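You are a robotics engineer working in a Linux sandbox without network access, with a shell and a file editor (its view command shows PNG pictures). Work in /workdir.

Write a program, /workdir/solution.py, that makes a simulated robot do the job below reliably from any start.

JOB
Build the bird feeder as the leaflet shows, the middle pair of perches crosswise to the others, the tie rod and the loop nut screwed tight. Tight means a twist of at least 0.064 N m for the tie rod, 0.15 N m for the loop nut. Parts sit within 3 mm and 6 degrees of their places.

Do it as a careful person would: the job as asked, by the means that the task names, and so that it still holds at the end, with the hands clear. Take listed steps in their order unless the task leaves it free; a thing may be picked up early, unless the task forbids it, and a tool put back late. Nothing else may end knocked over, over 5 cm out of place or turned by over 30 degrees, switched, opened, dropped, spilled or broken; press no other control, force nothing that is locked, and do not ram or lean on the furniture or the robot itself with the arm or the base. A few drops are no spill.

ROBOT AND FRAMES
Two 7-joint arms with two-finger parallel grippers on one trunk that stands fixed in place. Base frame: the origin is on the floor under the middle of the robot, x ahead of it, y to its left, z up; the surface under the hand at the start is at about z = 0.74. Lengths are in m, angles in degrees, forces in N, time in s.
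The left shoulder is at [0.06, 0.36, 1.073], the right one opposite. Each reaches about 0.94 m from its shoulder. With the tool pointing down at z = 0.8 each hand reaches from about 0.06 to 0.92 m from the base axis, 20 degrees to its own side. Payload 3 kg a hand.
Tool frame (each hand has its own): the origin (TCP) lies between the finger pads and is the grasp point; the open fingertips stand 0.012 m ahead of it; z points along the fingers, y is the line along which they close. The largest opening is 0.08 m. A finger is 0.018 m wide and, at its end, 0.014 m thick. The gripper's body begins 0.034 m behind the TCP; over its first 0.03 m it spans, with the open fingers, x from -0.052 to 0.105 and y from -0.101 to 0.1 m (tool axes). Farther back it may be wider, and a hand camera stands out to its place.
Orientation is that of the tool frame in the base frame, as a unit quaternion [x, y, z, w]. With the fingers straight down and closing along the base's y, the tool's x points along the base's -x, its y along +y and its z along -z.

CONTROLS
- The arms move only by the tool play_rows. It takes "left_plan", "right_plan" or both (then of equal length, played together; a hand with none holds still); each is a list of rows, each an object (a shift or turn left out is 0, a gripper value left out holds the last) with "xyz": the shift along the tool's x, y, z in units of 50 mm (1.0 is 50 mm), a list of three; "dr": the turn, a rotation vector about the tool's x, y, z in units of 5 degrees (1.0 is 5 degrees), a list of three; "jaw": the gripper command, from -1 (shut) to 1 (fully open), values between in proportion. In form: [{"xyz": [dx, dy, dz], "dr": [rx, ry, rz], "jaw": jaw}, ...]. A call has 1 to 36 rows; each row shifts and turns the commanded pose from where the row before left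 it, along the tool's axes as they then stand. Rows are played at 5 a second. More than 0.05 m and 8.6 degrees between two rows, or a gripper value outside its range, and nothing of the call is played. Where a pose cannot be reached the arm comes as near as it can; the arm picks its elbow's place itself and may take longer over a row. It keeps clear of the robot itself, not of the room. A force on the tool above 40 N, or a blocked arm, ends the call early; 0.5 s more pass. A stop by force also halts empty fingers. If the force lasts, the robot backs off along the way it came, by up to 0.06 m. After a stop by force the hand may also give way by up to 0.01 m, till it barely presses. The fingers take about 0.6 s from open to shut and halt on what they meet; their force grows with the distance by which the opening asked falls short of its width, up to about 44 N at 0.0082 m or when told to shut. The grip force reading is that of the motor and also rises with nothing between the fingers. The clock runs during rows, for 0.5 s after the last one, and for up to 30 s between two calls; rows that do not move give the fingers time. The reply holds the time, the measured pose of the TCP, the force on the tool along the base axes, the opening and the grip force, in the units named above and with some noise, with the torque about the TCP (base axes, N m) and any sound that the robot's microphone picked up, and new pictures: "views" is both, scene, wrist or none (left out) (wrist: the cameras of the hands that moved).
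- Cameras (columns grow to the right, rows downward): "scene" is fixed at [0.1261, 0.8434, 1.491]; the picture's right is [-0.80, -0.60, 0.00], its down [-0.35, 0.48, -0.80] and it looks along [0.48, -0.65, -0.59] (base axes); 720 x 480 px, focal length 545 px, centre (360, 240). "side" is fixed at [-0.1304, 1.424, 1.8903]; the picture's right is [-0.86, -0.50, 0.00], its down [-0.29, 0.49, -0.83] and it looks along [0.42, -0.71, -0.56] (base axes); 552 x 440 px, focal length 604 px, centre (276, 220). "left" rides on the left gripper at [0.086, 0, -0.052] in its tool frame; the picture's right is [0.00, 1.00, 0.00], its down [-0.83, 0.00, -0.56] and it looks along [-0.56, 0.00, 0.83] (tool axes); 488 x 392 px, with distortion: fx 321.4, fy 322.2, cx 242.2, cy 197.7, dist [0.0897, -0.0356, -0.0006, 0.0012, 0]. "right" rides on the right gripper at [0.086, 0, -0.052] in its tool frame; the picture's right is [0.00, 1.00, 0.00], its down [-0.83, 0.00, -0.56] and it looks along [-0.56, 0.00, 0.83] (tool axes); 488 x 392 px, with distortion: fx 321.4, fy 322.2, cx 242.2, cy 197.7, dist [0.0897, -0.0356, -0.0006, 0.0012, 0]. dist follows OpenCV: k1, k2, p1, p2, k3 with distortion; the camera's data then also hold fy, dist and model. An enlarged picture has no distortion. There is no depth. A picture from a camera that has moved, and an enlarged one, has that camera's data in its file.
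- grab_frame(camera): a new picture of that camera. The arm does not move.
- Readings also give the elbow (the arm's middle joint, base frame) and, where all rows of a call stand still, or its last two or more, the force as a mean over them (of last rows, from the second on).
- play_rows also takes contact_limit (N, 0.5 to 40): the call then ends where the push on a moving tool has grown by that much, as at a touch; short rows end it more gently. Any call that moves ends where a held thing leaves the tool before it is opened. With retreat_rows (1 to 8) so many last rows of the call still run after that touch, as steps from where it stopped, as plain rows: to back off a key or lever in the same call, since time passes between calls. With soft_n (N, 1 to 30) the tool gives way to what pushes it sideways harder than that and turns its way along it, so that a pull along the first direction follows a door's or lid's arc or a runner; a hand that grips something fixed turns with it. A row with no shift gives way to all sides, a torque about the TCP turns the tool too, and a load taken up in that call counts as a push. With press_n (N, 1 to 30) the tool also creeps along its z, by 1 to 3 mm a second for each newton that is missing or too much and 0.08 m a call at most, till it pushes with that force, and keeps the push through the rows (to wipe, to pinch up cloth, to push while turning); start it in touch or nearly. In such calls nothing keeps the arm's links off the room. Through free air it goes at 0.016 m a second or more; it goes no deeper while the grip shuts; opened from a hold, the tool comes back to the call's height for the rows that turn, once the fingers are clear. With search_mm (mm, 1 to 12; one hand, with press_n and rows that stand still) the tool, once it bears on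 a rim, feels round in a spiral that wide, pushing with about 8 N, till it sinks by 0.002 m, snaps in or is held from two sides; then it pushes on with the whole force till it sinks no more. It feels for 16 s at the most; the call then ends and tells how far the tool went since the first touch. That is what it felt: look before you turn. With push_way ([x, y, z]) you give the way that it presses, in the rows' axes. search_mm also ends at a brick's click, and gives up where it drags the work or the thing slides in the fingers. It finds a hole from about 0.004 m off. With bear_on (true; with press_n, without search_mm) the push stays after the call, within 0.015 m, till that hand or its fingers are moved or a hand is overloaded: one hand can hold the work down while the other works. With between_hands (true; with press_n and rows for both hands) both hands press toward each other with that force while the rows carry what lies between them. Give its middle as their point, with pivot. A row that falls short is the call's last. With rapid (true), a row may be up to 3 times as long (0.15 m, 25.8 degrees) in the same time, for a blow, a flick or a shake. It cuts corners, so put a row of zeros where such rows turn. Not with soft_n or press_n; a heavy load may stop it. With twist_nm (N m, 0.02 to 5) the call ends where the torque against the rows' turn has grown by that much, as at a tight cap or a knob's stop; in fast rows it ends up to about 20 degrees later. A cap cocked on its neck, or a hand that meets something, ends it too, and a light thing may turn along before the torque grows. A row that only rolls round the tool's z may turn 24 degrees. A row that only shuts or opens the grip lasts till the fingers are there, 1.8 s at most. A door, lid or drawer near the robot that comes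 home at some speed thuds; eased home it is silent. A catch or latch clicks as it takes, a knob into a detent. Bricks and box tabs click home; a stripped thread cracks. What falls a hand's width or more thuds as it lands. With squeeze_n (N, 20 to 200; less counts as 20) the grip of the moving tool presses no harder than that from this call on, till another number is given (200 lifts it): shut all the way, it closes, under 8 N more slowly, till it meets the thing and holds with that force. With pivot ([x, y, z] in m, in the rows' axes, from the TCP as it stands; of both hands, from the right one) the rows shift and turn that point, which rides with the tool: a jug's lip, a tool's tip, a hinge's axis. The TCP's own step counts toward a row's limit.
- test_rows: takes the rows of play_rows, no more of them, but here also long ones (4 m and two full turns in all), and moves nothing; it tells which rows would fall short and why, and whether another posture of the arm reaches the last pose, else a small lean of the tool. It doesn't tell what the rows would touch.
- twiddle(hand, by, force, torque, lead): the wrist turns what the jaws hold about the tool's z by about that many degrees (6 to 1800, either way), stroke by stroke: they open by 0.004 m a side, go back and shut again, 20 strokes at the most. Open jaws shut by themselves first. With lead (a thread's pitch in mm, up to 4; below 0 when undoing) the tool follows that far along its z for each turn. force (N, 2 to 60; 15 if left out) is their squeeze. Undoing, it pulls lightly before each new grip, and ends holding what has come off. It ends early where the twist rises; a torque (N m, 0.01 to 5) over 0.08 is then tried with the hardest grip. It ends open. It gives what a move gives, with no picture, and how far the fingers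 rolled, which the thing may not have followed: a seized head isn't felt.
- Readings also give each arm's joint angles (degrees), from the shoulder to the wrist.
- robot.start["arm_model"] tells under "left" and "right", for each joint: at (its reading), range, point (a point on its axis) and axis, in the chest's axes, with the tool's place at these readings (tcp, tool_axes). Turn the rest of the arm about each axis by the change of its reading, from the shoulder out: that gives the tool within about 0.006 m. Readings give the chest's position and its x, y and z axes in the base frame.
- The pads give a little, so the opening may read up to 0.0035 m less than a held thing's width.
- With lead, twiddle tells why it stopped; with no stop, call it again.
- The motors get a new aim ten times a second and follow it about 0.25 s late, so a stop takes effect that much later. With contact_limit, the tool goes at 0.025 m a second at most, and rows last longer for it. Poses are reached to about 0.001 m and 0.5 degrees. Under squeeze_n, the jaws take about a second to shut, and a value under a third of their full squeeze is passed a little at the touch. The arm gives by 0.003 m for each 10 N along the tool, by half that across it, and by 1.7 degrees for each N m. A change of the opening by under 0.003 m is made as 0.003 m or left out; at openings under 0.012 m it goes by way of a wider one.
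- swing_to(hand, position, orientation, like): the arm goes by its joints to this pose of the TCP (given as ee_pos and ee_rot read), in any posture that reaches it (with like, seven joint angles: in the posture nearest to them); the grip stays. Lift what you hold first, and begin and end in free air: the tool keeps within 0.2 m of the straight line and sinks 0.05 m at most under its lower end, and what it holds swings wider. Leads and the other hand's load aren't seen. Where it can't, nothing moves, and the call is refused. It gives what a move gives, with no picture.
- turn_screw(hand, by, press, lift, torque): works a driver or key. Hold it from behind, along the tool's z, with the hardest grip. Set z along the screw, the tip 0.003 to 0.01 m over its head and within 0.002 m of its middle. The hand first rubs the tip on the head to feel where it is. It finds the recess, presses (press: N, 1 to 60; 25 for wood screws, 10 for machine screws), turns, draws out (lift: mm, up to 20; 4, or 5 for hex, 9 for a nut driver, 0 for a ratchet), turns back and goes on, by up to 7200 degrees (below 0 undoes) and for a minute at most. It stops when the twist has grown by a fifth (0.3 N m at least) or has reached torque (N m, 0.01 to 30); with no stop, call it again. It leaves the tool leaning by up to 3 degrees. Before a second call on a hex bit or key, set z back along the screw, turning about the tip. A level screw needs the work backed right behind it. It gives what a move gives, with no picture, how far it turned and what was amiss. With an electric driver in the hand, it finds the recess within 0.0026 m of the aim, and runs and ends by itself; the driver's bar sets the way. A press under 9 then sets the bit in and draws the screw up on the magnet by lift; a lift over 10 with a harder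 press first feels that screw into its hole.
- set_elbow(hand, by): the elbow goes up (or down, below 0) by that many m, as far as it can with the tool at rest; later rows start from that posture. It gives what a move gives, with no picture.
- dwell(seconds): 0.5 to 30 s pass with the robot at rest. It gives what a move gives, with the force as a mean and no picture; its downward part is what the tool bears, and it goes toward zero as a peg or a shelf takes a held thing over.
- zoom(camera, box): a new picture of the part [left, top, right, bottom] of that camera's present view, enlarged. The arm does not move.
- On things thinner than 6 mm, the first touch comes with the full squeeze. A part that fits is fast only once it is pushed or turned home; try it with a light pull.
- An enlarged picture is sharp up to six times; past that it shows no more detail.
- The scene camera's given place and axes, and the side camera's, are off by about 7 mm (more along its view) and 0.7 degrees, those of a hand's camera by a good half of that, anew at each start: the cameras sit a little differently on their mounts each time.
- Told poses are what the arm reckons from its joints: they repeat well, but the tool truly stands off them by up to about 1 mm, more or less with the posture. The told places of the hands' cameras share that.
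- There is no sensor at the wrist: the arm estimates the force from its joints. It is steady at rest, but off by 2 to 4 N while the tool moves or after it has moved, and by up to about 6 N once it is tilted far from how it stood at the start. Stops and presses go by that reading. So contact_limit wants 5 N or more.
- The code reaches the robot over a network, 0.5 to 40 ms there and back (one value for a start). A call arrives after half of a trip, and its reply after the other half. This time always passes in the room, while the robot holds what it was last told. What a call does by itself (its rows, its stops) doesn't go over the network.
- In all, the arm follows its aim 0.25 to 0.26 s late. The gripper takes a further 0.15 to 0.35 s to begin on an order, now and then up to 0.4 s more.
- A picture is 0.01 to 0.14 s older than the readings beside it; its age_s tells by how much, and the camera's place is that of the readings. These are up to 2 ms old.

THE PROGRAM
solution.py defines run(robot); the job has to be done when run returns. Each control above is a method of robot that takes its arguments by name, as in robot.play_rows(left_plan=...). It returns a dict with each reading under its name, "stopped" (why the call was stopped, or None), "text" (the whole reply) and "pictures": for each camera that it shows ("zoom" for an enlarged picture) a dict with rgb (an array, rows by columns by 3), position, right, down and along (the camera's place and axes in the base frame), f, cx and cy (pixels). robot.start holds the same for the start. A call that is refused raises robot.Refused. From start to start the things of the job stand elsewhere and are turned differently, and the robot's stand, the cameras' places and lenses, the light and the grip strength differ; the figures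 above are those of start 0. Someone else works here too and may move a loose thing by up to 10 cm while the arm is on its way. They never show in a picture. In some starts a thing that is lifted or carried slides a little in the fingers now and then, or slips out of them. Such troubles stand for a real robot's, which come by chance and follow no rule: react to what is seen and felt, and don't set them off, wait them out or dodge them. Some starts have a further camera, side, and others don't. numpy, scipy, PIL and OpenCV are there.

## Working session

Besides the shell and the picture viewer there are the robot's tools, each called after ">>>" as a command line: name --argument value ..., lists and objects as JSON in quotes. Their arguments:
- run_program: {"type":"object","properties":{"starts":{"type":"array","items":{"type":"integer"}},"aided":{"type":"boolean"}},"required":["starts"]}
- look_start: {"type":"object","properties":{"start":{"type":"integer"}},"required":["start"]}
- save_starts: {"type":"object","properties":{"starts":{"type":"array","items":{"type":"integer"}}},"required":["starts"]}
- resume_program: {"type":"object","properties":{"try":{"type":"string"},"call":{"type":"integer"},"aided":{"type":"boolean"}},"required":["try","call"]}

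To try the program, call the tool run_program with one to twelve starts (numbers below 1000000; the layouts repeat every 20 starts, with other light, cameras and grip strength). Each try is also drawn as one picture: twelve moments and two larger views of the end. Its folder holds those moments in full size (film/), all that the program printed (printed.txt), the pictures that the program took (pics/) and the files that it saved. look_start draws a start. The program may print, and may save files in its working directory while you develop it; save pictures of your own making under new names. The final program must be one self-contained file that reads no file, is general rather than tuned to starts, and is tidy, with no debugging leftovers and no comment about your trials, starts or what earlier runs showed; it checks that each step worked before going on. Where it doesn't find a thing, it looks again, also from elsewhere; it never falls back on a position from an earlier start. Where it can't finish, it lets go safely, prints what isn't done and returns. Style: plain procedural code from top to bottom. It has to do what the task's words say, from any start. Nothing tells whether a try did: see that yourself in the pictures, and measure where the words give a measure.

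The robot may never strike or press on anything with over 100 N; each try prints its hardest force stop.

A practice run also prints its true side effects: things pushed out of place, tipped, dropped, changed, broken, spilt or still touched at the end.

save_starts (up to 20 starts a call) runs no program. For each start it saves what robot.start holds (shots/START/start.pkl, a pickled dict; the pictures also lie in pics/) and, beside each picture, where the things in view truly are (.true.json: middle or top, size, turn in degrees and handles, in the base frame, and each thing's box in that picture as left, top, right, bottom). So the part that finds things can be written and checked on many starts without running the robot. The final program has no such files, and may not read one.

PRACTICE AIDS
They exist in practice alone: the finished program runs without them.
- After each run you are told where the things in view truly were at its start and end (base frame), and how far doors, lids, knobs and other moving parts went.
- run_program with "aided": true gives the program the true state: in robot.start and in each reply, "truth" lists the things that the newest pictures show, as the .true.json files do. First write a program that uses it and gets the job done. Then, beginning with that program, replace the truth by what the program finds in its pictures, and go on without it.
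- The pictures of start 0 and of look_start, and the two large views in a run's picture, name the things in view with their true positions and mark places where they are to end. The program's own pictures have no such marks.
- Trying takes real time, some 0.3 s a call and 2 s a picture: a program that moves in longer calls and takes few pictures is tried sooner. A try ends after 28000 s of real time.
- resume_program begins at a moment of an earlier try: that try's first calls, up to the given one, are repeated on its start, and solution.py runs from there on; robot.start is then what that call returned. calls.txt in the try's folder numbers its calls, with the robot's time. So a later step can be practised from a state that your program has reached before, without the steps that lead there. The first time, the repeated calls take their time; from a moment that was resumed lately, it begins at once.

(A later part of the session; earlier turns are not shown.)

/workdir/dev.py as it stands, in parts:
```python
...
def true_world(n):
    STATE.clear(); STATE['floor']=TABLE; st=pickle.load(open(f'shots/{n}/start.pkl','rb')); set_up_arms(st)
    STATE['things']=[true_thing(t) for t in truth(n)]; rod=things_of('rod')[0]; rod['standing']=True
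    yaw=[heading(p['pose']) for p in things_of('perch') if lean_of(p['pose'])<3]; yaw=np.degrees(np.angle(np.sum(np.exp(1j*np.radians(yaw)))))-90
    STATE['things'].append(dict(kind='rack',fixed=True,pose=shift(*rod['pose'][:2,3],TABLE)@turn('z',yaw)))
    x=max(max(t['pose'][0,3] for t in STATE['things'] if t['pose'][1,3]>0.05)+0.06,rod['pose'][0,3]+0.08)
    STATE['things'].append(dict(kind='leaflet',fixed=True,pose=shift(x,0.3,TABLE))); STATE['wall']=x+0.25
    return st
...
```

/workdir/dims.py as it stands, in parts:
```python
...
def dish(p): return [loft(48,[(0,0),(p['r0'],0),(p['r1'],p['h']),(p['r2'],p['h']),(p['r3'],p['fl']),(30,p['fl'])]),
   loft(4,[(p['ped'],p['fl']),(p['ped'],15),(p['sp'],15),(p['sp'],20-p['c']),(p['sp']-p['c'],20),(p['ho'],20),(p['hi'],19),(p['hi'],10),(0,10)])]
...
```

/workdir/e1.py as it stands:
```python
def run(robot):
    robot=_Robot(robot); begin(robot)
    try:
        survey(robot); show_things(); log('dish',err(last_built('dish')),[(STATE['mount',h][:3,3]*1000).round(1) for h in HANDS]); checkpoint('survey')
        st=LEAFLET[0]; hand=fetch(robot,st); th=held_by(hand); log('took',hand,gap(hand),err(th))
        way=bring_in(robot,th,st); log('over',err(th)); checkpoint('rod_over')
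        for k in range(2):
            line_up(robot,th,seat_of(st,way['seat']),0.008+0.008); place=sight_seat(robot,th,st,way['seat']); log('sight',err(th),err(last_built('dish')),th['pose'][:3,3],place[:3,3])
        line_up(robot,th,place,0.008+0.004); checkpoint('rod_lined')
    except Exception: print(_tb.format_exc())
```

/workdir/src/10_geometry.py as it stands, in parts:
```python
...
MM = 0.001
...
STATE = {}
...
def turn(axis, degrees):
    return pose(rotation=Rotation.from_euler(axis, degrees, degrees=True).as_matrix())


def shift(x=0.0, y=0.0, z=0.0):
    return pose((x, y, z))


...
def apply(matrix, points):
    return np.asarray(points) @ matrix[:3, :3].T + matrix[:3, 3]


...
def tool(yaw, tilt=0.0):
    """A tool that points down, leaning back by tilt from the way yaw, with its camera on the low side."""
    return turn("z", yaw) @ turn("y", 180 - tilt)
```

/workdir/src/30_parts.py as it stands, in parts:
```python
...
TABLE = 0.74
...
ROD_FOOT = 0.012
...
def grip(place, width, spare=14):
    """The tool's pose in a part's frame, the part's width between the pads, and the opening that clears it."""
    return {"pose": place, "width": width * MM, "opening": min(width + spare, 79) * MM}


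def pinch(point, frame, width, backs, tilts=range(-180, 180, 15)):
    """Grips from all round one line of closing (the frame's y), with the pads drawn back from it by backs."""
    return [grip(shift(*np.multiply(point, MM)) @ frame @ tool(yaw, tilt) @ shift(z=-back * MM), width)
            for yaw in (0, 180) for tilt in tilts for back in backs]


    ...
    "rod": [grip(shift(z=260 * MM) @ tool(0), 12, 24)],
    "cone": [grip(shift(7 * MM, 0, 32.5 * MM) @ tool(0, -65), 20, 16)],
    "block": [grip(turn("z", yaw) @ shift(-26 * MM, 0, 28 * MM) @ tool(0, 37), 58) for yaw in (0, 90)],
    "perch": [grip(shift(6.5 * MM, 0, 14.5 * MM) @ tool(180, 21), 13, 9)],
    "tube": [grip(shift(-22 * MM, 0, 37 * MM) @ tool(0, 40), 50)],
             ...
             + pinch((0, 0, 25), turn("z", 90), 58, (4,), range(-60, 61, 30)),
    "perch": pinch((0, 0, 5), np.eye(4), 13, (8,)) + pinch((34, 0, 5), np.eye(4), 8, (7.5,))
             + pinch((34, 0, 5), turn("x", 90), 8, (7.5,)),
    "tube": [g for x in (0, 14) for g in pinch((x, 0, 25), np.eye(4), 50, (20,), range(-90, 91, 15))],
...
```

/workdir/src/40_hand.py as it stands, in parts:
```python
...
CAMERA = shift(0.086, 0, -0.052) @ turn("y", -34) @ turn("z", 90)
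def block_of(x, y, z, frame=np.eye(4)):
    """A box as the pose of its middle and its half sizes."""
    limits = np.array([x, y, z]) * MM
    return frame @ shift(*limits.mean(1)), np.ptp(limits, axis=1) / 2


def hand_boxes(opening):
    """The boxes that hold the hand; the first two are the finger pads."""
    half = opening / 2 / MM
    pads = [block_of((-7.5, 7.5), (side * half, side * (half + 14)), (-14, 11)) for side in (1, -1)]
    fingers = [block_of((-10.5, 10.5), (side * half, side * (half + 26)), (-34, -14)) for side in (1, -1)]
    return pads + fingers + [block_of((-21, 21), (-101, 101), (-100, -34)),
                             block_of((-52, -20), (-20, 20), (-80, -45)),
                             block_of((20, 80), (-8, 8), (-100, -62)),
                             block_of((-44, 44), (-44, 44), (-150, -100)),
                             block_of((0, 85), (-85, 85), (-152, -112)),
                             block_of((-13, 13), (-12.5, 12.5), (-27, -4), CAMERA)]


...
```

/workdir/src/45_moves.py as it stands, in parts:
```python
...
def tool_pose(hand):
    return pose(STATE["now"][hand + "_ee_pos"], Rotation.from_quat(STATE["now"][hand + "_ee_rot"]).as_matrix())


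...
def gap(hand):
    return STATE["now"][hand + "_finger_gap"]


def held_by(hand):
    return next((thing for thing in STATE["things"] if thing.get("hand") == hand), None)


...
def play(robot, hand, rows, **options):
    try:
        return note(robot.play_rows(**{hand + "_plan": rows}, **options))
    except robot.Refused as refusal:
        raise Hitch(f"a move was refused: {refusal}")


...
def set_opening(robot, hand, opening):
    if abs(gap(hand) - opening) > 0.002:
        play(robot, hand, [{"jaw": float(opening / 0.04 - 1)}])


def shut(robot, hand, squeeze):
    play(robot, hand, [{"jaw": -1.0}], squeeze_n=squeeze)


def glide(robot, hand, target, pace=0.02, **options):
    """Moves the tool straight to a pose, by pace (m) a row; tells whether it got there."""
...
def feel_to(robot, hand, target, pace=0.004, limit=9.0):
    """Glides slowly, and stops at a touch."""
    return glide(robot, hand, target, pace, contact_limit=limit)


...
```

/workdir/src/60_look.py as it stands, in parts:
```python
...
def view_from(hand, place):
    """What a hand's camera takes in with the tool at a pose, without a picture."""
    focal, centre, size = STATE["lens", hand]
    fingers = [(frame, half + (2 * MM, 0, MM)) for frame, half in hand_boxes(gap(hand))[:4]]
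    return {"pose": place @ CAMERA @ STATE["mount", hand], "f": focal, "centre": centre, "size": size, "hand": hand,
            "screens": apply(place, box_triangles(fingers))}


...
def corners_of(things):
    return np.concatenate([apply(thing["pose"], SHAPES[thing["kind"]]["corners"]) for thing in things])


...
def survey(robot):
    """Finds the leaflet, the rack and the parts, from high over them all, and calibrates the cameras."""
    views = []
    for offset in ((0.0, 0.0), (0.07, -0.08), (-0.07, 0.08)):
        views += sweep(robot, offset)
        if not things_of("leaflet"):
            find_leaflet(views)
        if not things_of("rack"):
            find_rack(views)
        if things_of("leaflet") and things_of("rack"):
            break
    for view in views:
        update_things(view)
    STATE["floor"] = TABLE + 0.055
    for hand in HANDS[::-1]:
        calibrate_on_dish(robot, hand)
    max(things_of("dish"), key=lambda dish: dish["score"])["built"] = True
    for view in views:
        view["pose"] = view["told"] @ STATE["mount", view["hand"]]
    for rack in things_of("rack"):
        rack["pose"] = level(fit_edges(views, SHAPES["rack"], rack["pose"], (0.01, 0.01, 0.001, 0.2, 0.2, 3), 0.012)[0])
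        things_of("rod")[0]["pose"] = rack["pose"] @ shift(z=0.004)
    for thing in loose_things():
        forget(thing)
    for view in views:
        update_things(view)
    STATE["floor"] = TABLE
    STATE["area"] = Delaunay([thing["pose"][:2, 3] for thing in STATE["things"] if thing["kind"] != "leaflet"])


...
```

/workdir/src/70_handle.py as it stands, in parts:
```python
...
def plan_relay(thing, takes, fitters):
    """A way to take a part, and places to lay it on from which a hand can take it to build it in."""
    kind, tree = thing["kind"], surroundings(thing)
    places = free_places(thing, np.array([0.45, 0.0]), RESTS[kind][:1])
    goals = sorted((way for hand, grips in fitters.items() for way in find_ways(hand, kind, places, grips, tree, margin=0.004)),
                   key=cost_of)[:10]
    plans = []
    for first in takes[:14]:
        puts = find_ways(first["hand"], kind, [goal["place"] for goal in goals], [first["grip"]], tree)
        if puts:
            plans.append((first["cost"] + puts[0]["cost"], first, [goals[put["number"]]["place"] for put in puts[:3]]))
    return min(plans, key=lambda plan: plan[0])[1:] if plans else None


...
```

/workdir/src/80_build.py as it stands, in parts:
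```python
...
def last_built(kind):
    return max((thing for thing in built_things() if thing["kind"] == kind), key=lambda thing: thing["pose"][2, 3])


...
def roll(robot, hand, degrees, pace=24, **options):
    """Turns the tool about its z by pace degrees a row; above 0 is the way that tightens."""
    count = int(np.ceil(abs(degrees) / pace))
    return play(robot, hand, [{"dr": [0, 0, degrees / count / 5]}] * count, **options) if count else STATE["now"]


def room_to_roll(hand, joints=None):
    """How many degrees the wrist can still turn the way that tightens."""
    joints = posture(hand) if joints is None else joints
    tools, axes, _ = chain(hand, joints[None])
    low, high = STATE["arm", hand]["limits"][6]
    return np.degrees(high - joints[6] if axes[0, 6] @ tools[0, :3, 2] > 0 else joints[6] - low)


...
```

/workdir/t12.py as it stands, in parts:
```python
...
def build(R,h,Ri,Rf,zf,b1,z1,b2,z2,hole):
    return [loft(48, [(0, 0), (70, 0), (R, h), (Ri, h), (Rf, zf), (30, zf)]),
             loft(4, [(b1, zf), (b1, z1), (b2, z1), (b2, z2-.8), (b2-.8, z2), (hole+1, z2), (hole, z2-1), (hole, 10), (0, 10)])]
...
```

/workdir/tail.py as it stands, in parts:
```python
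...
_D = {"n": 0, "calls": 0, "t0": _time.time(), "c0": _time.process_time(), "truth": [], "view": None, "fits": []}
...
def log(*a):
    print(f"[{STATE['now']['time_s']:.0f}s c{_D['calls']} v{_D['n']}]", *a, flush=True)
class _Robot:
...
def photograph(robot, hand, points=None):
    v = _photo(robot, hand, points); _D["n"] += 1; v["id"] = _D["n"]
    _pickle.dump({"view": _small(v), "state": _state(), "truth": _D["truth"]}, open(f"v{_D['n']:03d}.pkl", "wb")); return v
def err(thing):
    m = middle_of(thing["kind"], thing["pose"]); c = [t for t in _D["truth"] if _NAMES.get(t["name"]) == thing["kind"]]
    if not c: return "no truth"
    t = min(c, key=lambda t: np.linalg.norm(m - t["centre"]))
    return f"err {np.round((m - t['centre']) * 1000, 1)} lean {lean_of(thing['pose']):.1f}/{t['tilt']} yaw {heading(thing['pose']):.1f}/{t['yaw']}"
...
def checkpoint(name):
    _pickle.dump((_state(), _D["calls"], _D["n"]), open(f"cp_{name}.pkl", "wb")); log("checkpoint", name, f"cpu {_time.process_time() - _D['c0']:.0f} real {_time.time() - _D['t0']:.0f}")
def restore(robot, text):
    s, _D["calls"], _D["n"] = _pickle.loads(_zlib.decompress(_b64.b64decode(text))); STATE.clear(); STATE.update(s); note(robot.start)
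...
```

```bash
cd /workdir && cat > ed.py <<'E'
def sub(p,a,b):
    p='/workdir/src/'+p if not p.startswith('/') else p
    s=open(p).read(); assert a in s,(p,a); open(p,'w').write(s.replace(a,b,1))
def between_(p,a,b,new):
    p='/workdir/src/'+p; s=open(p).read(); i=s.index(a); j=s.index(b,i) if b else len(s); open(p,'w').write(s[:i]+new+s[j:])
E
python3 - <<'E'
from ed import *
sub('40_hand.py','(-14, 11))','(-14, 9.5))')
sub('60_look.py','half + (2 * MM, 0, MM)','half + (2 * MM, 0, 3 * MM)')
sub('60_look.py','STATE["floor"] = TABLE\n','STATE["floor"] = TABLE + 0.0015\n')
sub('/workdir/dev.py',"STATE['floor']=TABLE;","STATE['floor']=TABLE+.0015;")
sub('30_parts.py','14.5 * MM','15 * MM')
E
./build.sh tail.py e1.py; (python3 t13.py 0 2 6 8 3 4 5 7 11 12 & python3 t13.py 1 9 10 18 13 14 15 16 17 19; wait)
```

```text
1806 solution.py
1 ro:R(0.7) co:R(2.0) bl:R(2.0) pe:R(2.0) pe:R180(3.6) tu:L(1.4) bl:L(1.5) pe:R(2.5) pe:R90(3.7) tu:L(1.5) bl:L(1.4) pe:R(3.3) pe:NONE0(1.1) tu:R(1.0) ro:L(1.0) nu:handr(0.3) 8s
0 ro:R(0.7) co:NONE13(0.9) bl:R(2.2) pe:L(2.2) pe:R(2.4) tu:L(1.4) bl:L(1.6) pe:R(2.6) pe:R60(3.8) tu:L(1.5) bl:L(2.0) pe:relay(0.8) pe:NONE0(1.0) tu:L(1.1) ro:L(0.9) nu:handl(0.3) 11s
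9 ro:R(0.8) co:L(2.1) bl:R(2.2) pe:R60(3.3) pe:L(3.0) tu:L(1.6) bl:L(1.6) pe:L(3.4) pe:R30(4.9) tu:L(1.4) bl:relay(0.6) pe:relay(1.0) pe:NONE0(1.1) tu:L(1.0) ro:L(1.8) nu:handr(0.3) 10s
2 ro:R(0.8) co:L(2.0) bl:L(2.2) pe:R(2.2) pe:L180(3.8) tu:L(1.3) bl:L(1.3) pe:L(2.0) pe:R(2.5) tu:L(1.6) bl:L(1.4) pe:L(2.2) pe:NONE060(2.3) tu:L(1.7) ro:L(0.9) nu:handr(0.3) 8s
10 ro:R(0.8) co:NONE21(0.9) bl:R(2.1) pe:R60(3.7) pe:R180(3.7) tu:L(1.6) bl:L(1.4) pe:R(2.5) pe:R(3.2) tu:L(1.3) bl:L(1.5) pe:relay(0.8) pe:NONE0(1.2) tu:L(1.0) ro:L(1.0) nu:handr(0.3) 12s
6 ro:handr(0.2) co:L(2.0) bl:L(1.8) pe:L(2.1) pe:R(2.1) tu:L(1.5) bl:R(1.4) pe:R(2.4) pe:L(3.2) tu:L(1.4) bl:L(1.6) pe:relay(0.8) pe:NONE0(0.8) tu:L(1.1) ro:L(1.0) nu:handr(0.3) 12s
8 ro:R(0.7) co:L(2.1) bl:L(2.1) pe:L(2.0) pe:R(2.2) tu:R(1.7) bl:L(1.8) pe:R(2.7) pe:R60(3.7) tu:L(1.4) bl:L(2.1) pe:relay(0.8) pe:NONE0(1.2) tu:L(0.9) ro:R(1.1) nu:handr(0.3) 8s
18 ro:R(0.8) co:L(2.0) bl:L(2.5) pe:R(3.0) pe:R60(3.8) tu:L(1.6) bl:L(1.9) pe:L(2.9) pe:R(3.5) tu:L(1.3) bl:L(3.8) pe:relay(0.8) pe:NONE0(1.2) tu:L(1.1) ro:L(0.9) nu:handl(0.3) 10s
3 ro:R(0.8) co:L(2.1) bl:L(2.0) pe:R30(3.7) pe:R180(3.8) tu:L(1.3) bl:R(2.3) pe:R(2.7) pe:R(3.2) tu:L(1.2) bl:L(1.5) pe:L(1.8) pe:R180(3.6) tu:L(1.1) ro:R(1.2) nu:handr(0.3) 8s
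13 ro:R(0.8) co:NONE19(0.9) bl:L(1.9) pe:R(1.9) pe:R150(3.3) tu:L(1.6) bl:L(1.6) pe:R(3.0) pe:R(3.5) tu:L(1.6) bl:R(1.7) pe:R(2.4) pe:NONE0(1.0) tu:L(1.4) ro:L(1.1) nu:handr(0.3) 11s
4 ro:R(0.8) co:L(2.0) bl:L(2.4) pe:R(2.7) pe:R150(4.2) tu:L(1.5) bl:L(1.7) pe:R(3.5) pe:R90(4.2) tu:L(1.3) bl:L(1.8) pe:relay(0.8) pe:NONE0(1.7) tu:L(1.1) ro:L(0.9) nu:handr(0.3) 9s
14 ro:R(0.8) co:L(2.0) bl:L(2.3) pe:R(2.8) pe:R120(4.1) tu:L(1.5) bl:L(1.9) pe:R(2.9) pe:R(3.8) tu:L(1.7) bl:L(2.1) pe:relay(0.8) pe:NONE0(2.0) tu:L(1.6) ro:L(1.1) nu:handr(0.3) 9s
5 ro:R(0.8) co:L(2.0) bl:R(1.9) pe:R(2.7) pe:R60(3.6) tu:L(1.8) bl:L(1.8) pe:R(2.4) pe:R90(3.7) tu:L(1.4) bl:L(2.1) pe:R(2.5) pe:relay(1.1) tu:L(1.2) ro:R(1.0) nu:handr(0.3) 9s
15 ro:R(0.7) co:L(2.2) bl:R(1.8) pe:R(1.8) pe:L(1.9) tu:L(1.3) bl:L(1.3) pe:L(2.4) pe:R60(3.8) tu:L(1.3) bl:L(2.2) pe:relay(0.8) pe:relay(1.0) tu:L(1.1) ro:L(1.0) nu:handr(0.3) 9s
16 ro:R(0.8) co:L(2.8) bl:L(1.6) pe:L(2.2) pe:R(2.4) tu:L(1.4) bl:L(1.4) pe:L(2.4) pe:R60(3.9) tu:L(1.4) bl:R(2.1) pe:relay(0.8) pe:NONE0(0.9) tu:L(0.9) ro:L(0.9) nu:handr(0.3) 7s
7 ro:R(0.8) co:L(2.0) bl:L(2.2) pe:R(2.3) pe:L(3.5) tu:L(1.8) bl:L(1.9) pe:R(3.1) pe:R60(3.7) tu:L(1.4) bl:relay(0.6) pe:relay(0.9) pe:NONE0(1.9) tu:L(1.1) ro:L(1.5) nu:handr(0.3) 11s
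17 ro:R(0.8) co:L(2.0) bl:R(2.2) pe:L(2.4) pe:R(3.3) tu:L(1.6) bl:L(2.1) pe:L(3.0) pe:R(3.5) tu:L(1.3) bl:L(4.7) pe:relay(1.1) pe:NONE0(1.1) tu:L(1.1) ro:R(2.1) nu:handr(0.3) 9s
11 ro:R(0.9) co:L(2.0) bl:L(2.1) pe:R30(4.3) pe:L(4.1) tu:L(1.8) bl:R(2.3) pe:R(3.2) pe:relay(1.7) tu:L(2.3) bl:relay(0.6) pe:NONE0(0.8) pe:NONE0(2.1) tu:L(2.7) ro:L(1.1) nu:handr(0.4) 12s
12 ro:R(0.8) co:L(2.0) bl:L(2.9) pe:L120(3.9) pe:R(2.8) tu:L(1.6) bl:L(2.8) pe:R(3.1) pe:R180(4.8) tu:L(1.3) bl:L(1.4) pe:L(1.8) pe:NONE0(1.6) tu:L(1.3) ro:L(1.6) nu:handr(0.4) 9s
19 ro:R(0.8) co:NONE20(0.9) bl:L(2.0) pe:R(2.4) pe:R150(3.8) tu:L(1.8) bl:L(1.7) pe:R(2.6) pe:relay(1.6) tu:L(1.4) bl:relay(0.6) pe:relay(0.8) pe:NONE0(2.2) tu:L(1.2) ro:R(2.1) nu:handr(0.3) 14s
```

>>> run_program --starts '[0,2,8]' --aided true

```text
start 0: the program ran to its end; ended at 123 s after 68 calls; force stops 0; side effects: bf rod is still touched; picture: runs/016_start0/film.png
truly, at the start (base frame, m): feeder dish middle [0.595, 0.028, 0.75], turned 173.0 degrees; seed cone middle [0.492, 0.382, 0.754], turned 149.0 degrees; port block middle [0.38, 0.133, 0.759], turned -79.0 degrees; perch middle [0.73, -0.099, 0.746], turned 173.0 degrees; perch middle [0.632, -0.17, 0.761], turned 179.0 degrees; seed tube middle [0.38, 0.28, 0.765], turned 109.0 degrees; port block middle [0.48, 0.233, 0.759], turned -104.0 degrees; perch middle [0.632, -0.206, 0.761], turned 179.0 degrees; perch middle [0.631, -0.242, 0.761], turned 179.0 degrees; seed tube middle [0.407, 0.404, 0.765], turned 107.0 degrees; port block middle [0.615, 0.203, 0.759], turned -148.0 degrees; perch middle [0.631, -0.278, 0.761], turned 179.0 degrees; perch middle [0.63, -0.314, 0.761], turned 179.0 degrees; seed tube middle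 [0.571, 0.369, 0.765], turned -57.0 degrees; feeder roof middle [0.448, -0.159, 0.76], turned -12.0 degrees; tie rod middle [0.652, -0.361, 0.888], turned -91.0 degrees
truly, at the end (base frame, m): feeder dish middle [0.595, 0.028, 0.75], turned 173.0 degrees; seed cone middle [0.492, 0.382, 0.754], turned 149.0 degrees; port block middle [0.38, 0.133, 0.759], turned -79.0 degrees; perch middle [0.73, -0.099, 0.746], turned 173.0 degrees; perch middle [0.632, -0.17, 0.761], turned 179.0 degrees; seed tube middle [0.38, 0.28, 0.765], turned 109.0 degrees; port block middle [0.48, 0.233, 0.759], turned -104.0 degrees; perch middle [0.632, -0.206, 0.761], turned 179.0 degrees; perch middle [0.631, -0.242, 0.761], turned 179.0 degrees; seed tube middle [0.407, 0.404, 0.765], turned 107.0 degrees; port block middle [0.615, 0.203, 0.759], turned -148.0 degrees; perch middle [0.631, -0.278, 0.761], turned 179.0 degrees; perch middle [0.63, -0.314, 0.761], turned 179.0 degrees; seed tube middle [0.571, 0.369, 0.765], turned -57.0 degrees; feeder roof middle [0.448, -0.159, 0.76], turned -12.0 degrees; tie rod middle [0.594, 0.029, 0.908], turned 143.0 degrees
4
[74s c39 v18]     rod [ 0.652 -0.361  0.888] lean 0 yaw 89 s 0.64
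[74s c39 v18]     dish [0.595 0.029 0.75 ] lean 0 yaw -7 s 0.65
[74s c39 v18]     block [0.479 0.233 0.759] lean 0 yaw 76 s 0.43
[74s c39 v18]     block [0.614 0.203 0.758] lean 0 yaw 31 s 0.47
[74s c39 v18]     cone [0.491 0.381 0.754] lean 0 yaw -2 s 0.79
[74s c39 v18]     perch [ 0.631 -0.169  0.761] lean 2 yaw 178 s 0.60
[74s c39 v18]     perch [ 0.728 -0.099  0.746] lean 13 yaw 172 s 0.52
[74s c39 v18]     tube [0.569 0.369 0.765] lean 0 yaw 32 s 0.72
[74s c39 v18]     tube [0.407 0.405 0.765] lean 0 yaw 17 s 0.76
[74s c39 v18]     block [0.379 0.133 0.759] lean 0 yaw 101 s 0.54
[74s c39 v18]     tube [0.379 0.281 0.765] lean 0 yaw 19 s 0.62
[74s c39 v18]     roof [ 0.447 -0.157  0.759] lean 0 yaw 78 s 0.89
[74s c39 v18]     perch [ 0.63  -0.313  0.76 ] lean 2 yaw 180 s 0.74
[74s c39 v18]     perch [ 0.628 -0.277  0.761] lean 2 yaw 179 s 0.58
[74s c39 v18]     perch [ 0.629 -0.241  0.761] lean 2 yaw 178 s 0.67
[74s c39 v18]     perch [ 0.631 -0.205  0.761] lean 2 yaw 179 s 0.67
[74s c39 v18]     nut [ 0.435 -0.386  0.749] lean 105 yaw 81 s 0.78
[74s c39 v18]     block [ 0.37  -0.716  0.769] lean 90 yaw -84 s 0.36
[74s c39 v18]     perch [ 0.615 -0.334  0.751] lean 180 yaw -93 s 0.41
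[74s c39 v18] dish err [-0.4  1.1  0. ] lean 0.0/0 yaw -7.2/173.0 [array([-4.3, -0.4,  0.6]), array([-2. , -0.6, -2.7])]
[74s c39 v18] checkpoint survey cpu 45 real 115
[97s c43 v19]     fit rod [19] 0.78 [ 0.5  0.6 -0. ] [ 0.1 -0.2  0. ]
[97s c43 v19]     fit rod [19] 0.78 [0. 0. 0.] [0. 0. 0.]
[107s c49 v19] took right 0.0119 err [-1.3 -0.9  0.4] lean 0.3/0 yaw 29.7/-91.0
[107s c50 v20]     fit rod [20] 0.89 [-0.2 -0.2  0.3] [-0.1  0.  -0. ]
[113s c52 v20] over err [0.5 1.1 0. ] lean 0.1/0 yaw -97.2/143.0
[113s c52 v20] checkpoint rod_over cpu 46 real 143
[117s c58 v22]     fit rod [21, 22] 0.88 [ 0.3 -0.5 -0.5] [ 0.1 -0.  -0. ]
[117s c58 v22]     fit dish [21] 0.89 [ 0.3  0.1 -0. ] [0.  0.  0.2]
[117s c58 v22] sight err [0.1 1.  0.1] lean 0.5/0 yaw -96.9/143.0 err [-0.1  1.2 -0. ] lean 0.0/0 yaw -7.0/173.0 [0.5936 0.0278 0.7681] [0.5949 0.0292 0.752 ]
[120s c64 v24]     fit rod [23, 24] 0.90 [-0.2  0.2 -0.2] [ 0.1  0.  -0. ]
[120s c64 v24]     fit dish [23] 0.86 [-0.2 -0.   0.2] [0.  0.  0.2]
[120s c64 v24] sight err [-0.1  0.8  0.1] lean 0.6/1 yaw -96.9/143.0 err [-0.3  1.2  0.1] lean 0.0/0 yaw -6.8/173.0 [0.5924 0.029  0.7681] [0.5947 0.0292 0.7521]
[123s c68 v24] checkpoint rod_lined cpu 46 real 156

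start 2: the program ran to its end; ended at 122 s after 68 calls; force stops 0; side effects: bf rod is still touched; picture: runs/016_start2/film.png
truly, at the start (base frame, m): feeder dish middle [0.664, 0.045, 0.75], turned -10.0 degrees; seed cone middle [0.483, 0.389, 0.754], turned -168.0 degrees; port block middle [0.441, 0.234, 0.759], turned 166.0 degrees; perch middle [0.832, 0.037, 0.746], turned 86.0 degrees; perch middle [0.614, -0.124, 0.761], turned 170.0 degrees; seed tube middle [0.785, 0.345, 0.765], turned 77.0 degrees; port block middle [0.655, 0.201, 0.759], turned -90.0 degrees; perch middle [0.608, -0.16, 0.761], turned 170.0 degrees; perch middle [0.601, -0.195, 0.761], turned 170.0 degrees; seed tube middle [0.547, 0.273, 0.765], turned 133.0 degrees; port block middle [0.491, 0.026, 0.759], turned 66.0 degrees; perch middle [0.595, -0.231, 0.761], turned 170.0 degrees; perch middle [0.616, -0.436, 0.746], turned -13.0 degrees; seed tube middle [0.765, 0.187, 0.765], turned 149.0 degrees; feeder roof middle [0.469, -0.203, 0.76], turned 85.0 degrees; tie rod middle [0.603, -0.316, 0.888], turned -100.0 degrees
truly, at the end (base frame, m): feeder dish middle [0.664, 0.045, 0.75], turned -10.0 degrees; seed cone middle [0.483, 0.389, 0.754], turned -168.0 degrees; port block middle [0.441, 0.234, 0.759], turned 166.0 degrees; perch middle [0.832, 0.037, 0.746], turned 86.0 degrees; perch middle [0.614, -0.124, 0.761], turned 170.0 degrees; seed tube middle [0.785, 0.345, 0.765], turned 77.0 degrees; port block middle [0.655, 0.201, 0.759], turned -90.0 degrees; perch middle [0.608, -0.16, 0.761], turned 170.0 degrees; perch middle [0.601, -0.195, 0.761], turned 170.0 degrees; seed tube middle [0.547, 0.273, 0.765], turned 133.0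 degrees; port block middle [0.491, 0.026, 0.759], turned 66.0 degrees; perch middle [0.595, -0.231, 0.761], turned 170.0 degrees; perch middle [0.616, -0.436, 0.746], turned -13.0 degrees; seed tube middle [0.765, 0.187, 0.765], turned 149.0 degrees; feeder roof middle [0.469, -0.203, 0.76], turned 85.0 degrees; tie rod middle [0.664, 0.044, 0.906], turned 79.0 degrees
[78s c41 v18]     rack [ 0.612 -0.204  0.77 ] lean 0 yaw 80 s 0.74
[78s c41 v18]     rod [ 0.602 -0.317  0.888] lean 0 yaw 80 s 0.74
[78s c41 v18]     dish [0.664 0.045 0.75 ] lean 0 yaw -10 s 0.68
[78s c41 v18]     block [0.491 0.027 0.758] lean 0 yaw 67 s 0.50
[78s c41 v18]     cone [0.482 0.388 0.754] lean 0 yaw 1 s 0.63
[78s c41 v18]     perch [ 0.607 -0.159  0.761] lean 2 yaw 169 s 0.71
[78s c41 v18]     perch [ 0.614 -0.124  0.761] lean 2 yaw 170 s 0.55
[78s c41 v18]     perch [0.831 0.037 0.746] lean 13 yaw 86 s 0.54
[78s c41 v18]     tube [0.785 0.344 0.766] lean 90 yaw 166 s 0.80
[78s c41 v18]     tube [0.764 0.186 0.767] lean 90 yaw 60 s 0.81
[78s c41 v18]     tube [0.548 0.271 0.766] lean 0 yaw 43 s 0.72
[78s c41 v18]     block [0.655 0.202 0.759] lean 0 yaw 89 s 0.43
[78s c41 v18]     block [0.441 0.234 0.759] lean 0 yaw 165 s 0.32
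[78s c41 v18]     roof [ 0.469 -0.202  0.759] lean 0 yaw 85 s 0.92
[78s c41 v18]     perch [0.369 0.378 0.746] lean 13 yaw 85 s 0.46
[78s c41 v18]     perch [ 0.6   -0.195  0.761] lean 2 yaw 169 s 0.73
[78s c41 v18]     nut [ 0.863 -0.338  0.749] lean 105 yaw 158 s 0.63
[78s c41 v18]     perch [ 0.595 -0.23   0.761] lean 2 yaw 171 s 0.67
[78s c41 v18]     perch [ 0.616 -0.434  0.746] lean 13 yaw -11 s 0.66
[78s c41 v18] dish err [ 0.3 -0.   0. ] lean 0.0/0 yaw -10.2/-10.0 [array([-2.7, -5.9, -2. ]), array([-5.4,  1.5,  8.4])]
[78s c41 v18] checkpoint survey cpu 38 real 107
[99s c45 v19]     fit rod [19] 0.76 [ 0.9 -0.9 -0. ] [-0.1 -0.4 -0. ]
[99s c45 v19]     fit rod [19] 0.75 [-0. -0. -0.] [ 0. -0. -0.]
[107s c49 v19] took right 0.0118 err [ 0.8 -1.   0. ] lean 0.9/0 yaw 49.9/-100.0
[107s c50 v20]     fit rod [20] 0.84 [-0.  -0.4 -0.1] [-0.2  0.5 -0. ]
[112s c52 v20] over err [0.4 1.2 0.1] lean 0.2/0 yaw -130.1/80.0
[112s c52 v20] checkpoint rod_over cpu 39 real 131
[116s c58 v22]     fit rod [21, 22] 0.86 [-0.5  0.4 -1.2] [ 0.2  0.1 -0. ]
[116s c58 v22]     fit dish [21] 0.77 [ 0.1  0.4 -0.1] [0.  0.  0.3]
[116s c58 v22] sight err [0.2 0.6 0.8] lean 0.5/1 yaw -130.1/80.0 err [ 0.5  0.4 -0.1] lean 0.0/0 yaw -9.9/-10.0 [0.666  0.0466 0.7688] [0.6645 0.0454 0.7519]
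[119s c64 v24]     fit rod [23, 24] 0.87 [-0.3  0.1 -0.7] [-0.   0.2 -0. ]
[119s c64 v24]     fit dish [23] 0.77 [-0.2 -0.2  0. ] [-0.   0.  -0.3]
[119s c64 v24] sight err [0.6 1.1 2.1] lean 0.3/0 yaw -129.7/80.0 err [ 0.3  0.2 -0.1] lean 0.0/0 yaw -10.2/-10.0 [0.665  0.0445 0.7681] [0.6643 0.0452 0.7519]
[122s c68 v24] checkpoint rod_lined cpu 39 real 143

start 8: the program ran to its end; ended at 115 s after 67 calls; force stops 0; side effects: bf rod is still touched; picture: runs/016_start8/film.png
truly, at the start (base frame, m): feeder dish middle [0.536, 0.006, 0.75], turned -94.0 degrees; seed cone middle [0.392, 0.416, 0.754], turned -45.0 degrees; port block middle [0.355, 0.032, 0.759], turned 100.0 degrees; perch middle [0.373, -0.103, 0.746], turned 63.0 degrees; perch middle [0.663, -0.112, 0.761], turned -180.0 degrees; seed tube middle [0.445, 0.25, 0.765], turned -152.0 degrees; port block middle [0.328, 0.157, 0.759], turned -11.0 degrees; perch middle [0.663, -0.148, 0.761], turned -180.0 degrees; perch middle [0.663, -0.184, 0.761], turned -180.0 degrees; seed tube middle [0.478, 0.409, 0.765], turned -172.0 degrees; port block middle [0.638, 0.233, 0.759], turned -68.0 degrees; perch middle [0.592, -0.227, 0.75], turned -177.0 degrees; perch middle [0.521, -0.448, 0.746], turned 5.0 degrees; seed tube middle [0.587, 0.336, 0.765], turned -14.0 degrees; feeder roof middle [0.498, -0.177, 0.76], turned 84.0 degrees; tie rod middle [0.685, -0.303, 0.888], turned -90.0 degrees
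truly, at the end (base frame, m): feeder dish middle [0.537, 0.007, 0.75], turned -94.0 degrees; seed cone middle [0.392, 0.416, 0.754], turned -45.0 degrees; port block middle [0.355, 0.032, 0.759], turned 100.0 degrees; perch middle [0.373, -0.103, 0.746], turned 63.0 degrees; perch middle [0.663, -0.112, 0.761], turned -180.0 degrees; seed tube middle [0.445, 0.25, 0.765], turned -152.0 degrees; port block middle [0.328, 0.157, 0.759], turned -11.0 degrees; perch middle [0.663, -0.148, 0.761], turned -180.0 degrees; perch middle [0.663, -0.184, 0.761], turned -180.0 degrees; seed tube middle [0.478, 0.409, 0.765], turned -172.0 degrees; port block middle [0.638, 0.233, 0.759], turned -68.0 degrees; perch middle [0.592, -0.227, 0.75], turned -177.0 degrees; perch middle [0.521, -0.448, 0.746], turned 5.0 degrees; seed tube middle [0.587, 0.336, 0.765], turned -14.0 degrees; feeder roof middle [0.498, -0.177, 0.76], turned 84.0 degrees; tie rod middle [0.536, 0.007, 0.905], turned 117.0 degrees
39 v18]     dish [0.536 0.007 0.75 ] lean 0 yaw -4 s 0.65
[71s c39 v18]     block [0.639 0.235 0.759] lean 0 yaw 113 s 0.70
[71s c39 v18]     perch [ 0.67  -0.12   0.746] lean 13 yaw -172 s 0.69
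[71s c39 v18]     perch [ 0.661 -0.183  0.761] lean 2 yaw 179 s 0.51
[71s c39 v18]     perch [ 0.664 -0.147  0.761] lean 2 yaw -179 s 0.63
[71s c39 v18]     tube [0.587 0.338 0.766] lean 0 yaw 76 s 0.82
[71s c39 v18]     tube [0.477 0.411 0.766] lean 0 yaw 9 s 0.77
[71s c39 v18]     tube [0.445 0.251 0.766] lean 0 yaw 28 s 0.75
[71s c39 v18]     cone [0.391 0.417 0.754] lean 0 yaw -0 s 0.87
[71s c39 v18]     block [0.329 0.157 0.759] lean 0 yaw 170 s 0.56
[71s c39 v18]     block [0.354 0.031 0.759] lean 0 yaw 101 s 0.50
[71s c39 v18]     roof [ 0.499 -0.177  0.759] lean 0 yaw 84 s 0.92
[71s c39 v18]     perch [ 0.373 -0.103  0.746] lean 13 yaw 64 s 0.52
[71s c39 v18]     perch [ 0.592 -0.229  0.746] lean 13 yaw 178 s 0.69
[71s c39 v18]     perch [ 0.664 -0.106  0.746] lean 13 yaw 176 s 0.58
[71s c39 v18]     block [ 0.806 -0.753  0.769] lean 90 yaw -45 s 0.45
[71s c39 v18]     perch [ 0.52  -0.446  0.746] lean 13 yaw 7 s 0.67
[71s c39 v18]     block [ 0.304 -0.754  0.769] lean 90 yaw 82 s 0.39
[71s c39 v18]     nut [ 0.348 -0.351  0.749] lean 105 yaw 118 s 0.74
[71s c39 v18] dish err [0.5 0.7 0. ] lean 0.0/0 yaw -4.0/-94.0 [array([-1.7, -0.2,  8.4]), array([-1.6,  1.2, -0.5])]
[71s c39 v18] checkpoint survey cpu 36 real 102
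[90s c43 v19]     fit rod [19] 0.81 [ 0.3  0.2 -0. ] [-0.  -0.3  0. ]
[90s c43 v19]     fit rod [19] 0.81 [ 0.  0. -0.] [-0.  0.  0.]
[100s c48 v19] took right 0.012 err [0.6 0.2 0.5] lean 0.5/0 yaw 30.0/-90.0
[100s c49 v20]     fit rod [20] 0.86 [ 0.4  0.3 -1.2] [0.1 0.3 0. ]
[106s c51 v20] over err [ 1.2 -0.   1.4] lean 0.3/0 yaw -124.1/116.0
[106s c51 v20] checkpoint rod_over cpu 37 real 128
[109s c57 v22]     fit rod [21, 22] 0.93 [ 0.4 -0.1 -0.7] [-0.   0.2 -0. ]
[109s c57 v22]     fit dish [21] 0.86 [ 0.3  0.3 -0.1] [ 0.1  0.1 -0.2]
[109s c57 v22] sight err [0.8 1.4 2.2] lean 0.3/0 yaw -124.3/116.0 err [ 0.8  1.  -0.1] lean 0.0/0 yaw -4.2/-94.0 [0.5372 0.0088 0.7682] [0.5368 0.007  0.7519]
[112s c63 v24]     fit rod [23, 24] 0.91 [-0.2  0.1 -0.7] [ 0.   0.1 -0. ]
[112s c63 v24]     fit dish [23] 0.86 [ 0.  -0.1  0.1] [0.1 0.1 0.1]
[112s c63 v24] sight err [1.  0.8 2.6] lean 0.3/0 yaw -124.2/117.0 err [ 0.8  1.  -0. ] lean 0.0/0 yaw -4.1/-94.0 [0.5375 0.0084 0.7686] [0.5368 0.007  0.752 ]
[115s c67 v24] checkpoint rod_lined cpu 37 real 140
```

```bash
cd /workdir
python3 - <<'E'
from ed import *
sub('40_hand.py','''    pads = [block_of((-7.5, 7.5), (side * half, side * (half + 14)), (-14, 9.5)) for side in (1, -1)]
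    fingers = [block_of((-10.5, 10.5), (side * half, side * (half + 26)), (-34, -14)) for side in (1, -1)]
    return pads + fingers + [block_of((-21, 21), (-101, 101), (-100, -34)),
                             block_of((-52, -20), (-20, 20), (-80, -45)),
                             block_of((20, 80), (-8, 8), (-100, -62)),
                             block_of((-44, 44), (-44, 44), (-150, -100)),
                             block_of((0, 85), (-85, 85), (-152, -112)),
                             block_of((-13, 13), (-12.5, 12.5), (-27, -4), CAMERA)]
''','''    fingers = [block_of((-width, width), (side * half, side * (half + thickness)), z) for side in (1, -1)
               for width, thickness, z in ((7.5, 14, (-8, 9.5)), (8, 20, (-17, -8)), (10, 26, (-34, -17)))]
    return fingers + [block_of((-21, 21), (-101, 101), (-100, -34)),
                      block_of((-52, -20), (-20, 20), (-80, -45)),
                      block_of((20, 80), (-8, 8), (-100, -62)),
                      block_of((-44, 44), (-44, 44), (-150, -100)),
                      block_of((0, 85), (-85, 85), (-152, -112)),
                      block_of((-13, 13), (-12.5, 12.5), (-27, -4), CAMERA)]
''')
sub('40_hand.py','the first two are the finger pads','the first six are the fingers')
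sub('60_look.py','hand_boxes(gap(hand))[:4]','hand_boxes(gap(hand))[:6]')
sub('30_parts.py','@ tool(180, 21), 13, 9)],','@ tool(180, 21), 13, 9),\n              grip(shift(9 * MM, 0, 15.5 * MM) @ tool(0, -58), 13, 7)],')
sub('30_parts.py','32.5 * MM','33.5 * MM')
sub('30_parts.py','''pinch((34, 0, 5), np.eye(4), 8, (7.5,))
             + pinch((34, 0, 5), turn("x", 90), 8, (7.5,))''','''pinch((34, 0, 5), np.eye(4), 7.6, (8.5,))
             + pinch((34, 0, 5), turn("x", 90), 7.6, (8.5,))''')
sub('70_handle.py','grips, tree, margin=0.004)','grips, tree)')
sub('/workdir/tail.py','''    print(f"[{STATE['now']['time_s']:.0f}s c{_D['calls']} v{_D['n']}]", *a, flush=True)''','''    with open("log.txt", "a") as f: _print(f"[{STATE['now']['time_s']:.0f}s c{_D['calls']} v{_D['n']}]", *a, file=f)
_print = print
def print(*a): log("PRINT", *a)''')
E
cat > mk.py <<'E'
import sys,pickle,zlib,base64,subprocess
run,cp,dev=sys.argv[1:4]; raw=open(f'runs/{run}/cp_{cp}.pkl','rb').read()
open('v/cp.py','w').write('CP = "%s"\n'%base64.b64encode(zlib.compress(raw,9)).decode())
subprocess.run(['./build.sh','tail.py','v/cp.py',dev]); print('resume',run,'call',pickle.loads(raw)[1])
E
cat > e2.py <<'E'
def rd(h,tag):
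    n=STATE['now']; log(tag,(tool_pose(h)[:3,3]*1000).round(2),'tip',(apply(tool_pose(h),(0,0,.26))*1000).round(2),'F',np.array(n[h+'_ft_force']),'Tz',n[h+'_wrist_torque'][2],'j7',n[h+'_joint angles'][6],'gap',gap(h),n['stopped'])
def run(robot):
    robot=_Robot(robot); restore(robot,CP)
    try:
        h='right'; th=held_by(h); dish=last_built('dish'); place=dish['pose']@shift(z=ROD_FOOT); rd(h,'start')
        for d in ((.3,0,0),(.3,0,0),(-.3,0,0),(-.3,0,0),(0,.5,0),(0,-.5,0),(0,1,0),(0,-1,0),(0,0,.5),(0,0,-.5)):
            glide(robot,h,shift(*np.multiply(d,MM))@tool_pose(h)); rd(h,str(d))
        for k in range(4):
            glide(robot,h,shift(*(place[:3,3]+[0,0,.012]-th['pose'][:3,3]))@tool_pose(h)); log('off',(th['pose'][:3,3]-place[:3,3])*1000)
        feel_to(robot,h,shift(z=-.012)@tool_pose(h),.001,6); rd(h,'touch'); log(err(th)); log(STATE['now']['text'])
        photograph(robot,h,corners_of([dish]))
        play(robot,h,[{}]*5,press_n=10); rd(h,'press')
        for k in range(4):
            roll(robot,h,72,8,press_n=10); rd(h,'roll')
        photograph(robot,h,corners_of([dish])); log(err(th)); checkpoint('first')
        for k in range(8):
            set_opening(robot,h,.024); rd(h,'open')
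            roll(robot,h,room_to_roll(h)-310); rd(h,'back'); shut(robot,h,200); rd(h,'shut')
            roll(robot,h,300,20,press_n=12,twist_nm=0.17); rd(h,'stroke')
        set_opening(robot,h,.024); rd(h,'open'); photograph(robot,h,corners_of([dish])); log(err(th),err(dish)); checkpoint('screwed')
    except Exception: print(_tb.format_exc())
E
python3 mk.py 016_start0 rod_lined e2.py; (python3 t13.py 0 2 6 8 3 & python3 t13.py 1 9 10 19 11; wait)
```

```text
1822 solution.py
resume 016_start0 call 68
1 ro:R(0.7) co:R(1.8) bl:R(2.0) pe:R(2.0) pe:R(2.3) tu:L(1.4) bl:L(1.5) pe:R(2.5) pe:R90(3.7) tu:L(1.5) bl:L(1.4) pe:R(3.3) pe:relay(0.8) tu:R(1.0) ro:L(1.0) nu:handr(0.3) 9s
0 ro:R(0.7) co:relay(0.9) bl:R(2.2) pe:L(2.2) pe:L(2.3) tu:L(1.4) bl:L(1.6) pe:R(2.6) pe:R60(3.8) tu:L(1.5) bl:L(2.0) pe:relay(0.8) pe:relay(0.8) tu:L(1.1) ro:L(0.9) nu:handl(0.3) 16s
9 ro:R(0.8) co:L(1.8) bl:R(2.2) pe:L(2.6) pe:R(3.6) tu:L(1.9) bl:L(1.8) pe:R(1.9) pe:L(3.2) tu:L(1.4) bl:relay(0.6) pe:relay(0.8) pe:relay(1.7) tu:L(1.0) ro:L(1.7) nu:handr(0.4) 12s
2 ro:R(0.8) co:L(1.8) bl:L(2.2) pe:R(2.1) pe:R60(3.3) tu:L(1.4) bl:L(1.6) pe:L(2.0) pe:L150(3.7) tu:L(1.6) bl:L(1.6) pe:L(2.2) pe:NONE0(0.8) tu:L(1.3) ro:L(0.9) nu:handr(0.3) 10s
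10 ro:R(0.8) co:relay(0.9) bl:R(2.1) pe:R(3.1) pe:R60(3.7) tu:L(1.6) bl:L(1.4) pe:R(2.5) pe:R(3.2) tu:L(1.3) bl:L(1.5) pe:relay(0.8) pe:relay(0.8) tu:L(1.0) ro:L(1.0) nu:handr(0.3) 15s
6 ro:handr(0.2) co:L(1.8) bl:L(1.8) pe:R(2.1) pe:L(2.1) tu:L(1.5) bl:R(1.4) pe:R(2.4) pe:L(3.2) tu:L(1.4) bl:L(1.6) pe:relay(0.8) pe:relay(0.8) tu:L(1.1) ro:L(1.0) nu:handr(0.3) 13s
8 ro:R(0.7) co:L(1.8) bl:L(2.1) pe:L(2.0) pe:R(2.2) tu:R(1.7) bl:L(1.8) pe:R(2.5) pe:R60(3.7) tu:L(1.4) bl:L(2.1) pe:relay(0.8) pe:handr(1.0) tu:L(0.9) ro:R(1.1) nu:handr(0.3) 11s
19 ro:R(0.8) co:relay(0.9) bl:L(2.0) pe:L(1.9) pe:L(2.3) tu:L(1.5) bl:L(1.6) pe:L(1.9) pe:L180(3.8) tu:L(1.4) bl:R(1.9) pe:relay(0.8) pe:relay(1.4) tu:L(1.2) ro:R(2.1) nu:handr(0.3) 16s
3 ro:R(0.8) co:L(1.8) bl:L(2.0) pe:L(3.1) pe:L(3.5) tu:L(1.7) bl:R(2.3) pe:R(2.3) pe:relay(0.8) tu:L(1.3) bl:L(1.4) pe:R(2.1) pe:R(2.9) tu:L(1.1) ro:R(1.2) nu:handr(0.3) 9s
11 ro:R(0.9) co:L(1.7) bl:L(2.1) pe:L30(3.5) pe:R180(3.8) tu:L(1.8) bl:R(2.3) pe:L(2.7) pe:NONE9(1.3) tu:L(2.3) bl:relay(0.6) pe:R(3.1) pe:NONE0(2.1) tu:L(2.7) ro:L(1.1) nu:handr(0.4) 13s
```

>>> resume_program --try "016_start0" --call 68 --aided true

```text
start 0: the program ran to its end; ended at 209 s after 56 calls; force stops 0; side effects: none; picture: runs/017_start0/film.png
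truly, at the start (base frame, m): feeder dish middle [0.595, 0.028, 0.75], turned 173.0 degrees; seed cone middle [0.492, 0.382, 0.754], turned 149.0 degrees; port block middle [0.38, 0.133, 0.759], turned -79.0 degrees; perch middle [0.73, -0.099, 0.746], turned 173.0 degrees; perch middle [0.632, -0.17, 0.761], turned 179.0 degrees; seed tube middle [0.38, 0.28, 0.765], turned 109.0 degrees; port block middle [0.48, 0.233, 0.759], turned -104.0 degrees; perch middle [0.632, -0.206, 0.761], turned 179.0 degrees; perch middle [0.631, -0.242, 0.761], turned 179.0 degrees; seed tube middle [0.407, 0.404, 0.765], turned 107.0 degrees; port block middle [0.615, 0.203, 0.759], turned -148.0 degrees; perch middle [0.631, -0.278, 0.761], turned 179.0 degrees; perch middle [0.63, -0.314, 0.761], turned 179.0 degrees; seed tube middle [0.571, 0.369, 0.765], turned -57.0 degrees; feeder roof middle [0.448, -0.159, 0.76], turned -12.0 degrees; tie rod middle [0.652, -0.361, 0.888], turned -91.0 degrees
truly, at the end (base frame, m): feeder dish middle [0.596, 0.033, 0.75], turned 169.0 degrees; seed cone middle [0.492, 0.382, 0.754], turned 149.0 degrees; port block middle [0.38, 0.133, 0.759], turned -79.0 degrees; perch middle [0.73, -0.099, 0.746], turned 173.0 degrees; perch middle [0.632, -0.17, 0.761], turned 179.0 degrees; seed tube middle [0.38, 0.28, 0.765], turned 109.0 degrees; port block middle [0.48, 0.233, 0.759], turned -104.0 degrees; perch middle [0.632, -0.206, 0.761], turned 179.0 degrees; perch middle [0.631, -0.242, 0.761], turned 179.0 degrees; seed tube middle [0.407, 0.404, 0.765], turned 107.0 degrees; port block middle [0.615, 0.203, 0.759], turned -148.0 degrees; perch middle [0.631, -0.278, 0.761], turned 179.0 degrees; perch middle [0.63, -0.314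, 0.761], turned 179.0 degrees; seed tube middle [0.571, 0.369, 0.765], turned -57.0 degrees; feeder roof middle [0.448, -0.159, 0.76], turned -12.0 degrees; tie rod middle [0.596, 0.033, 0.902], turned 43.0 degrees
```

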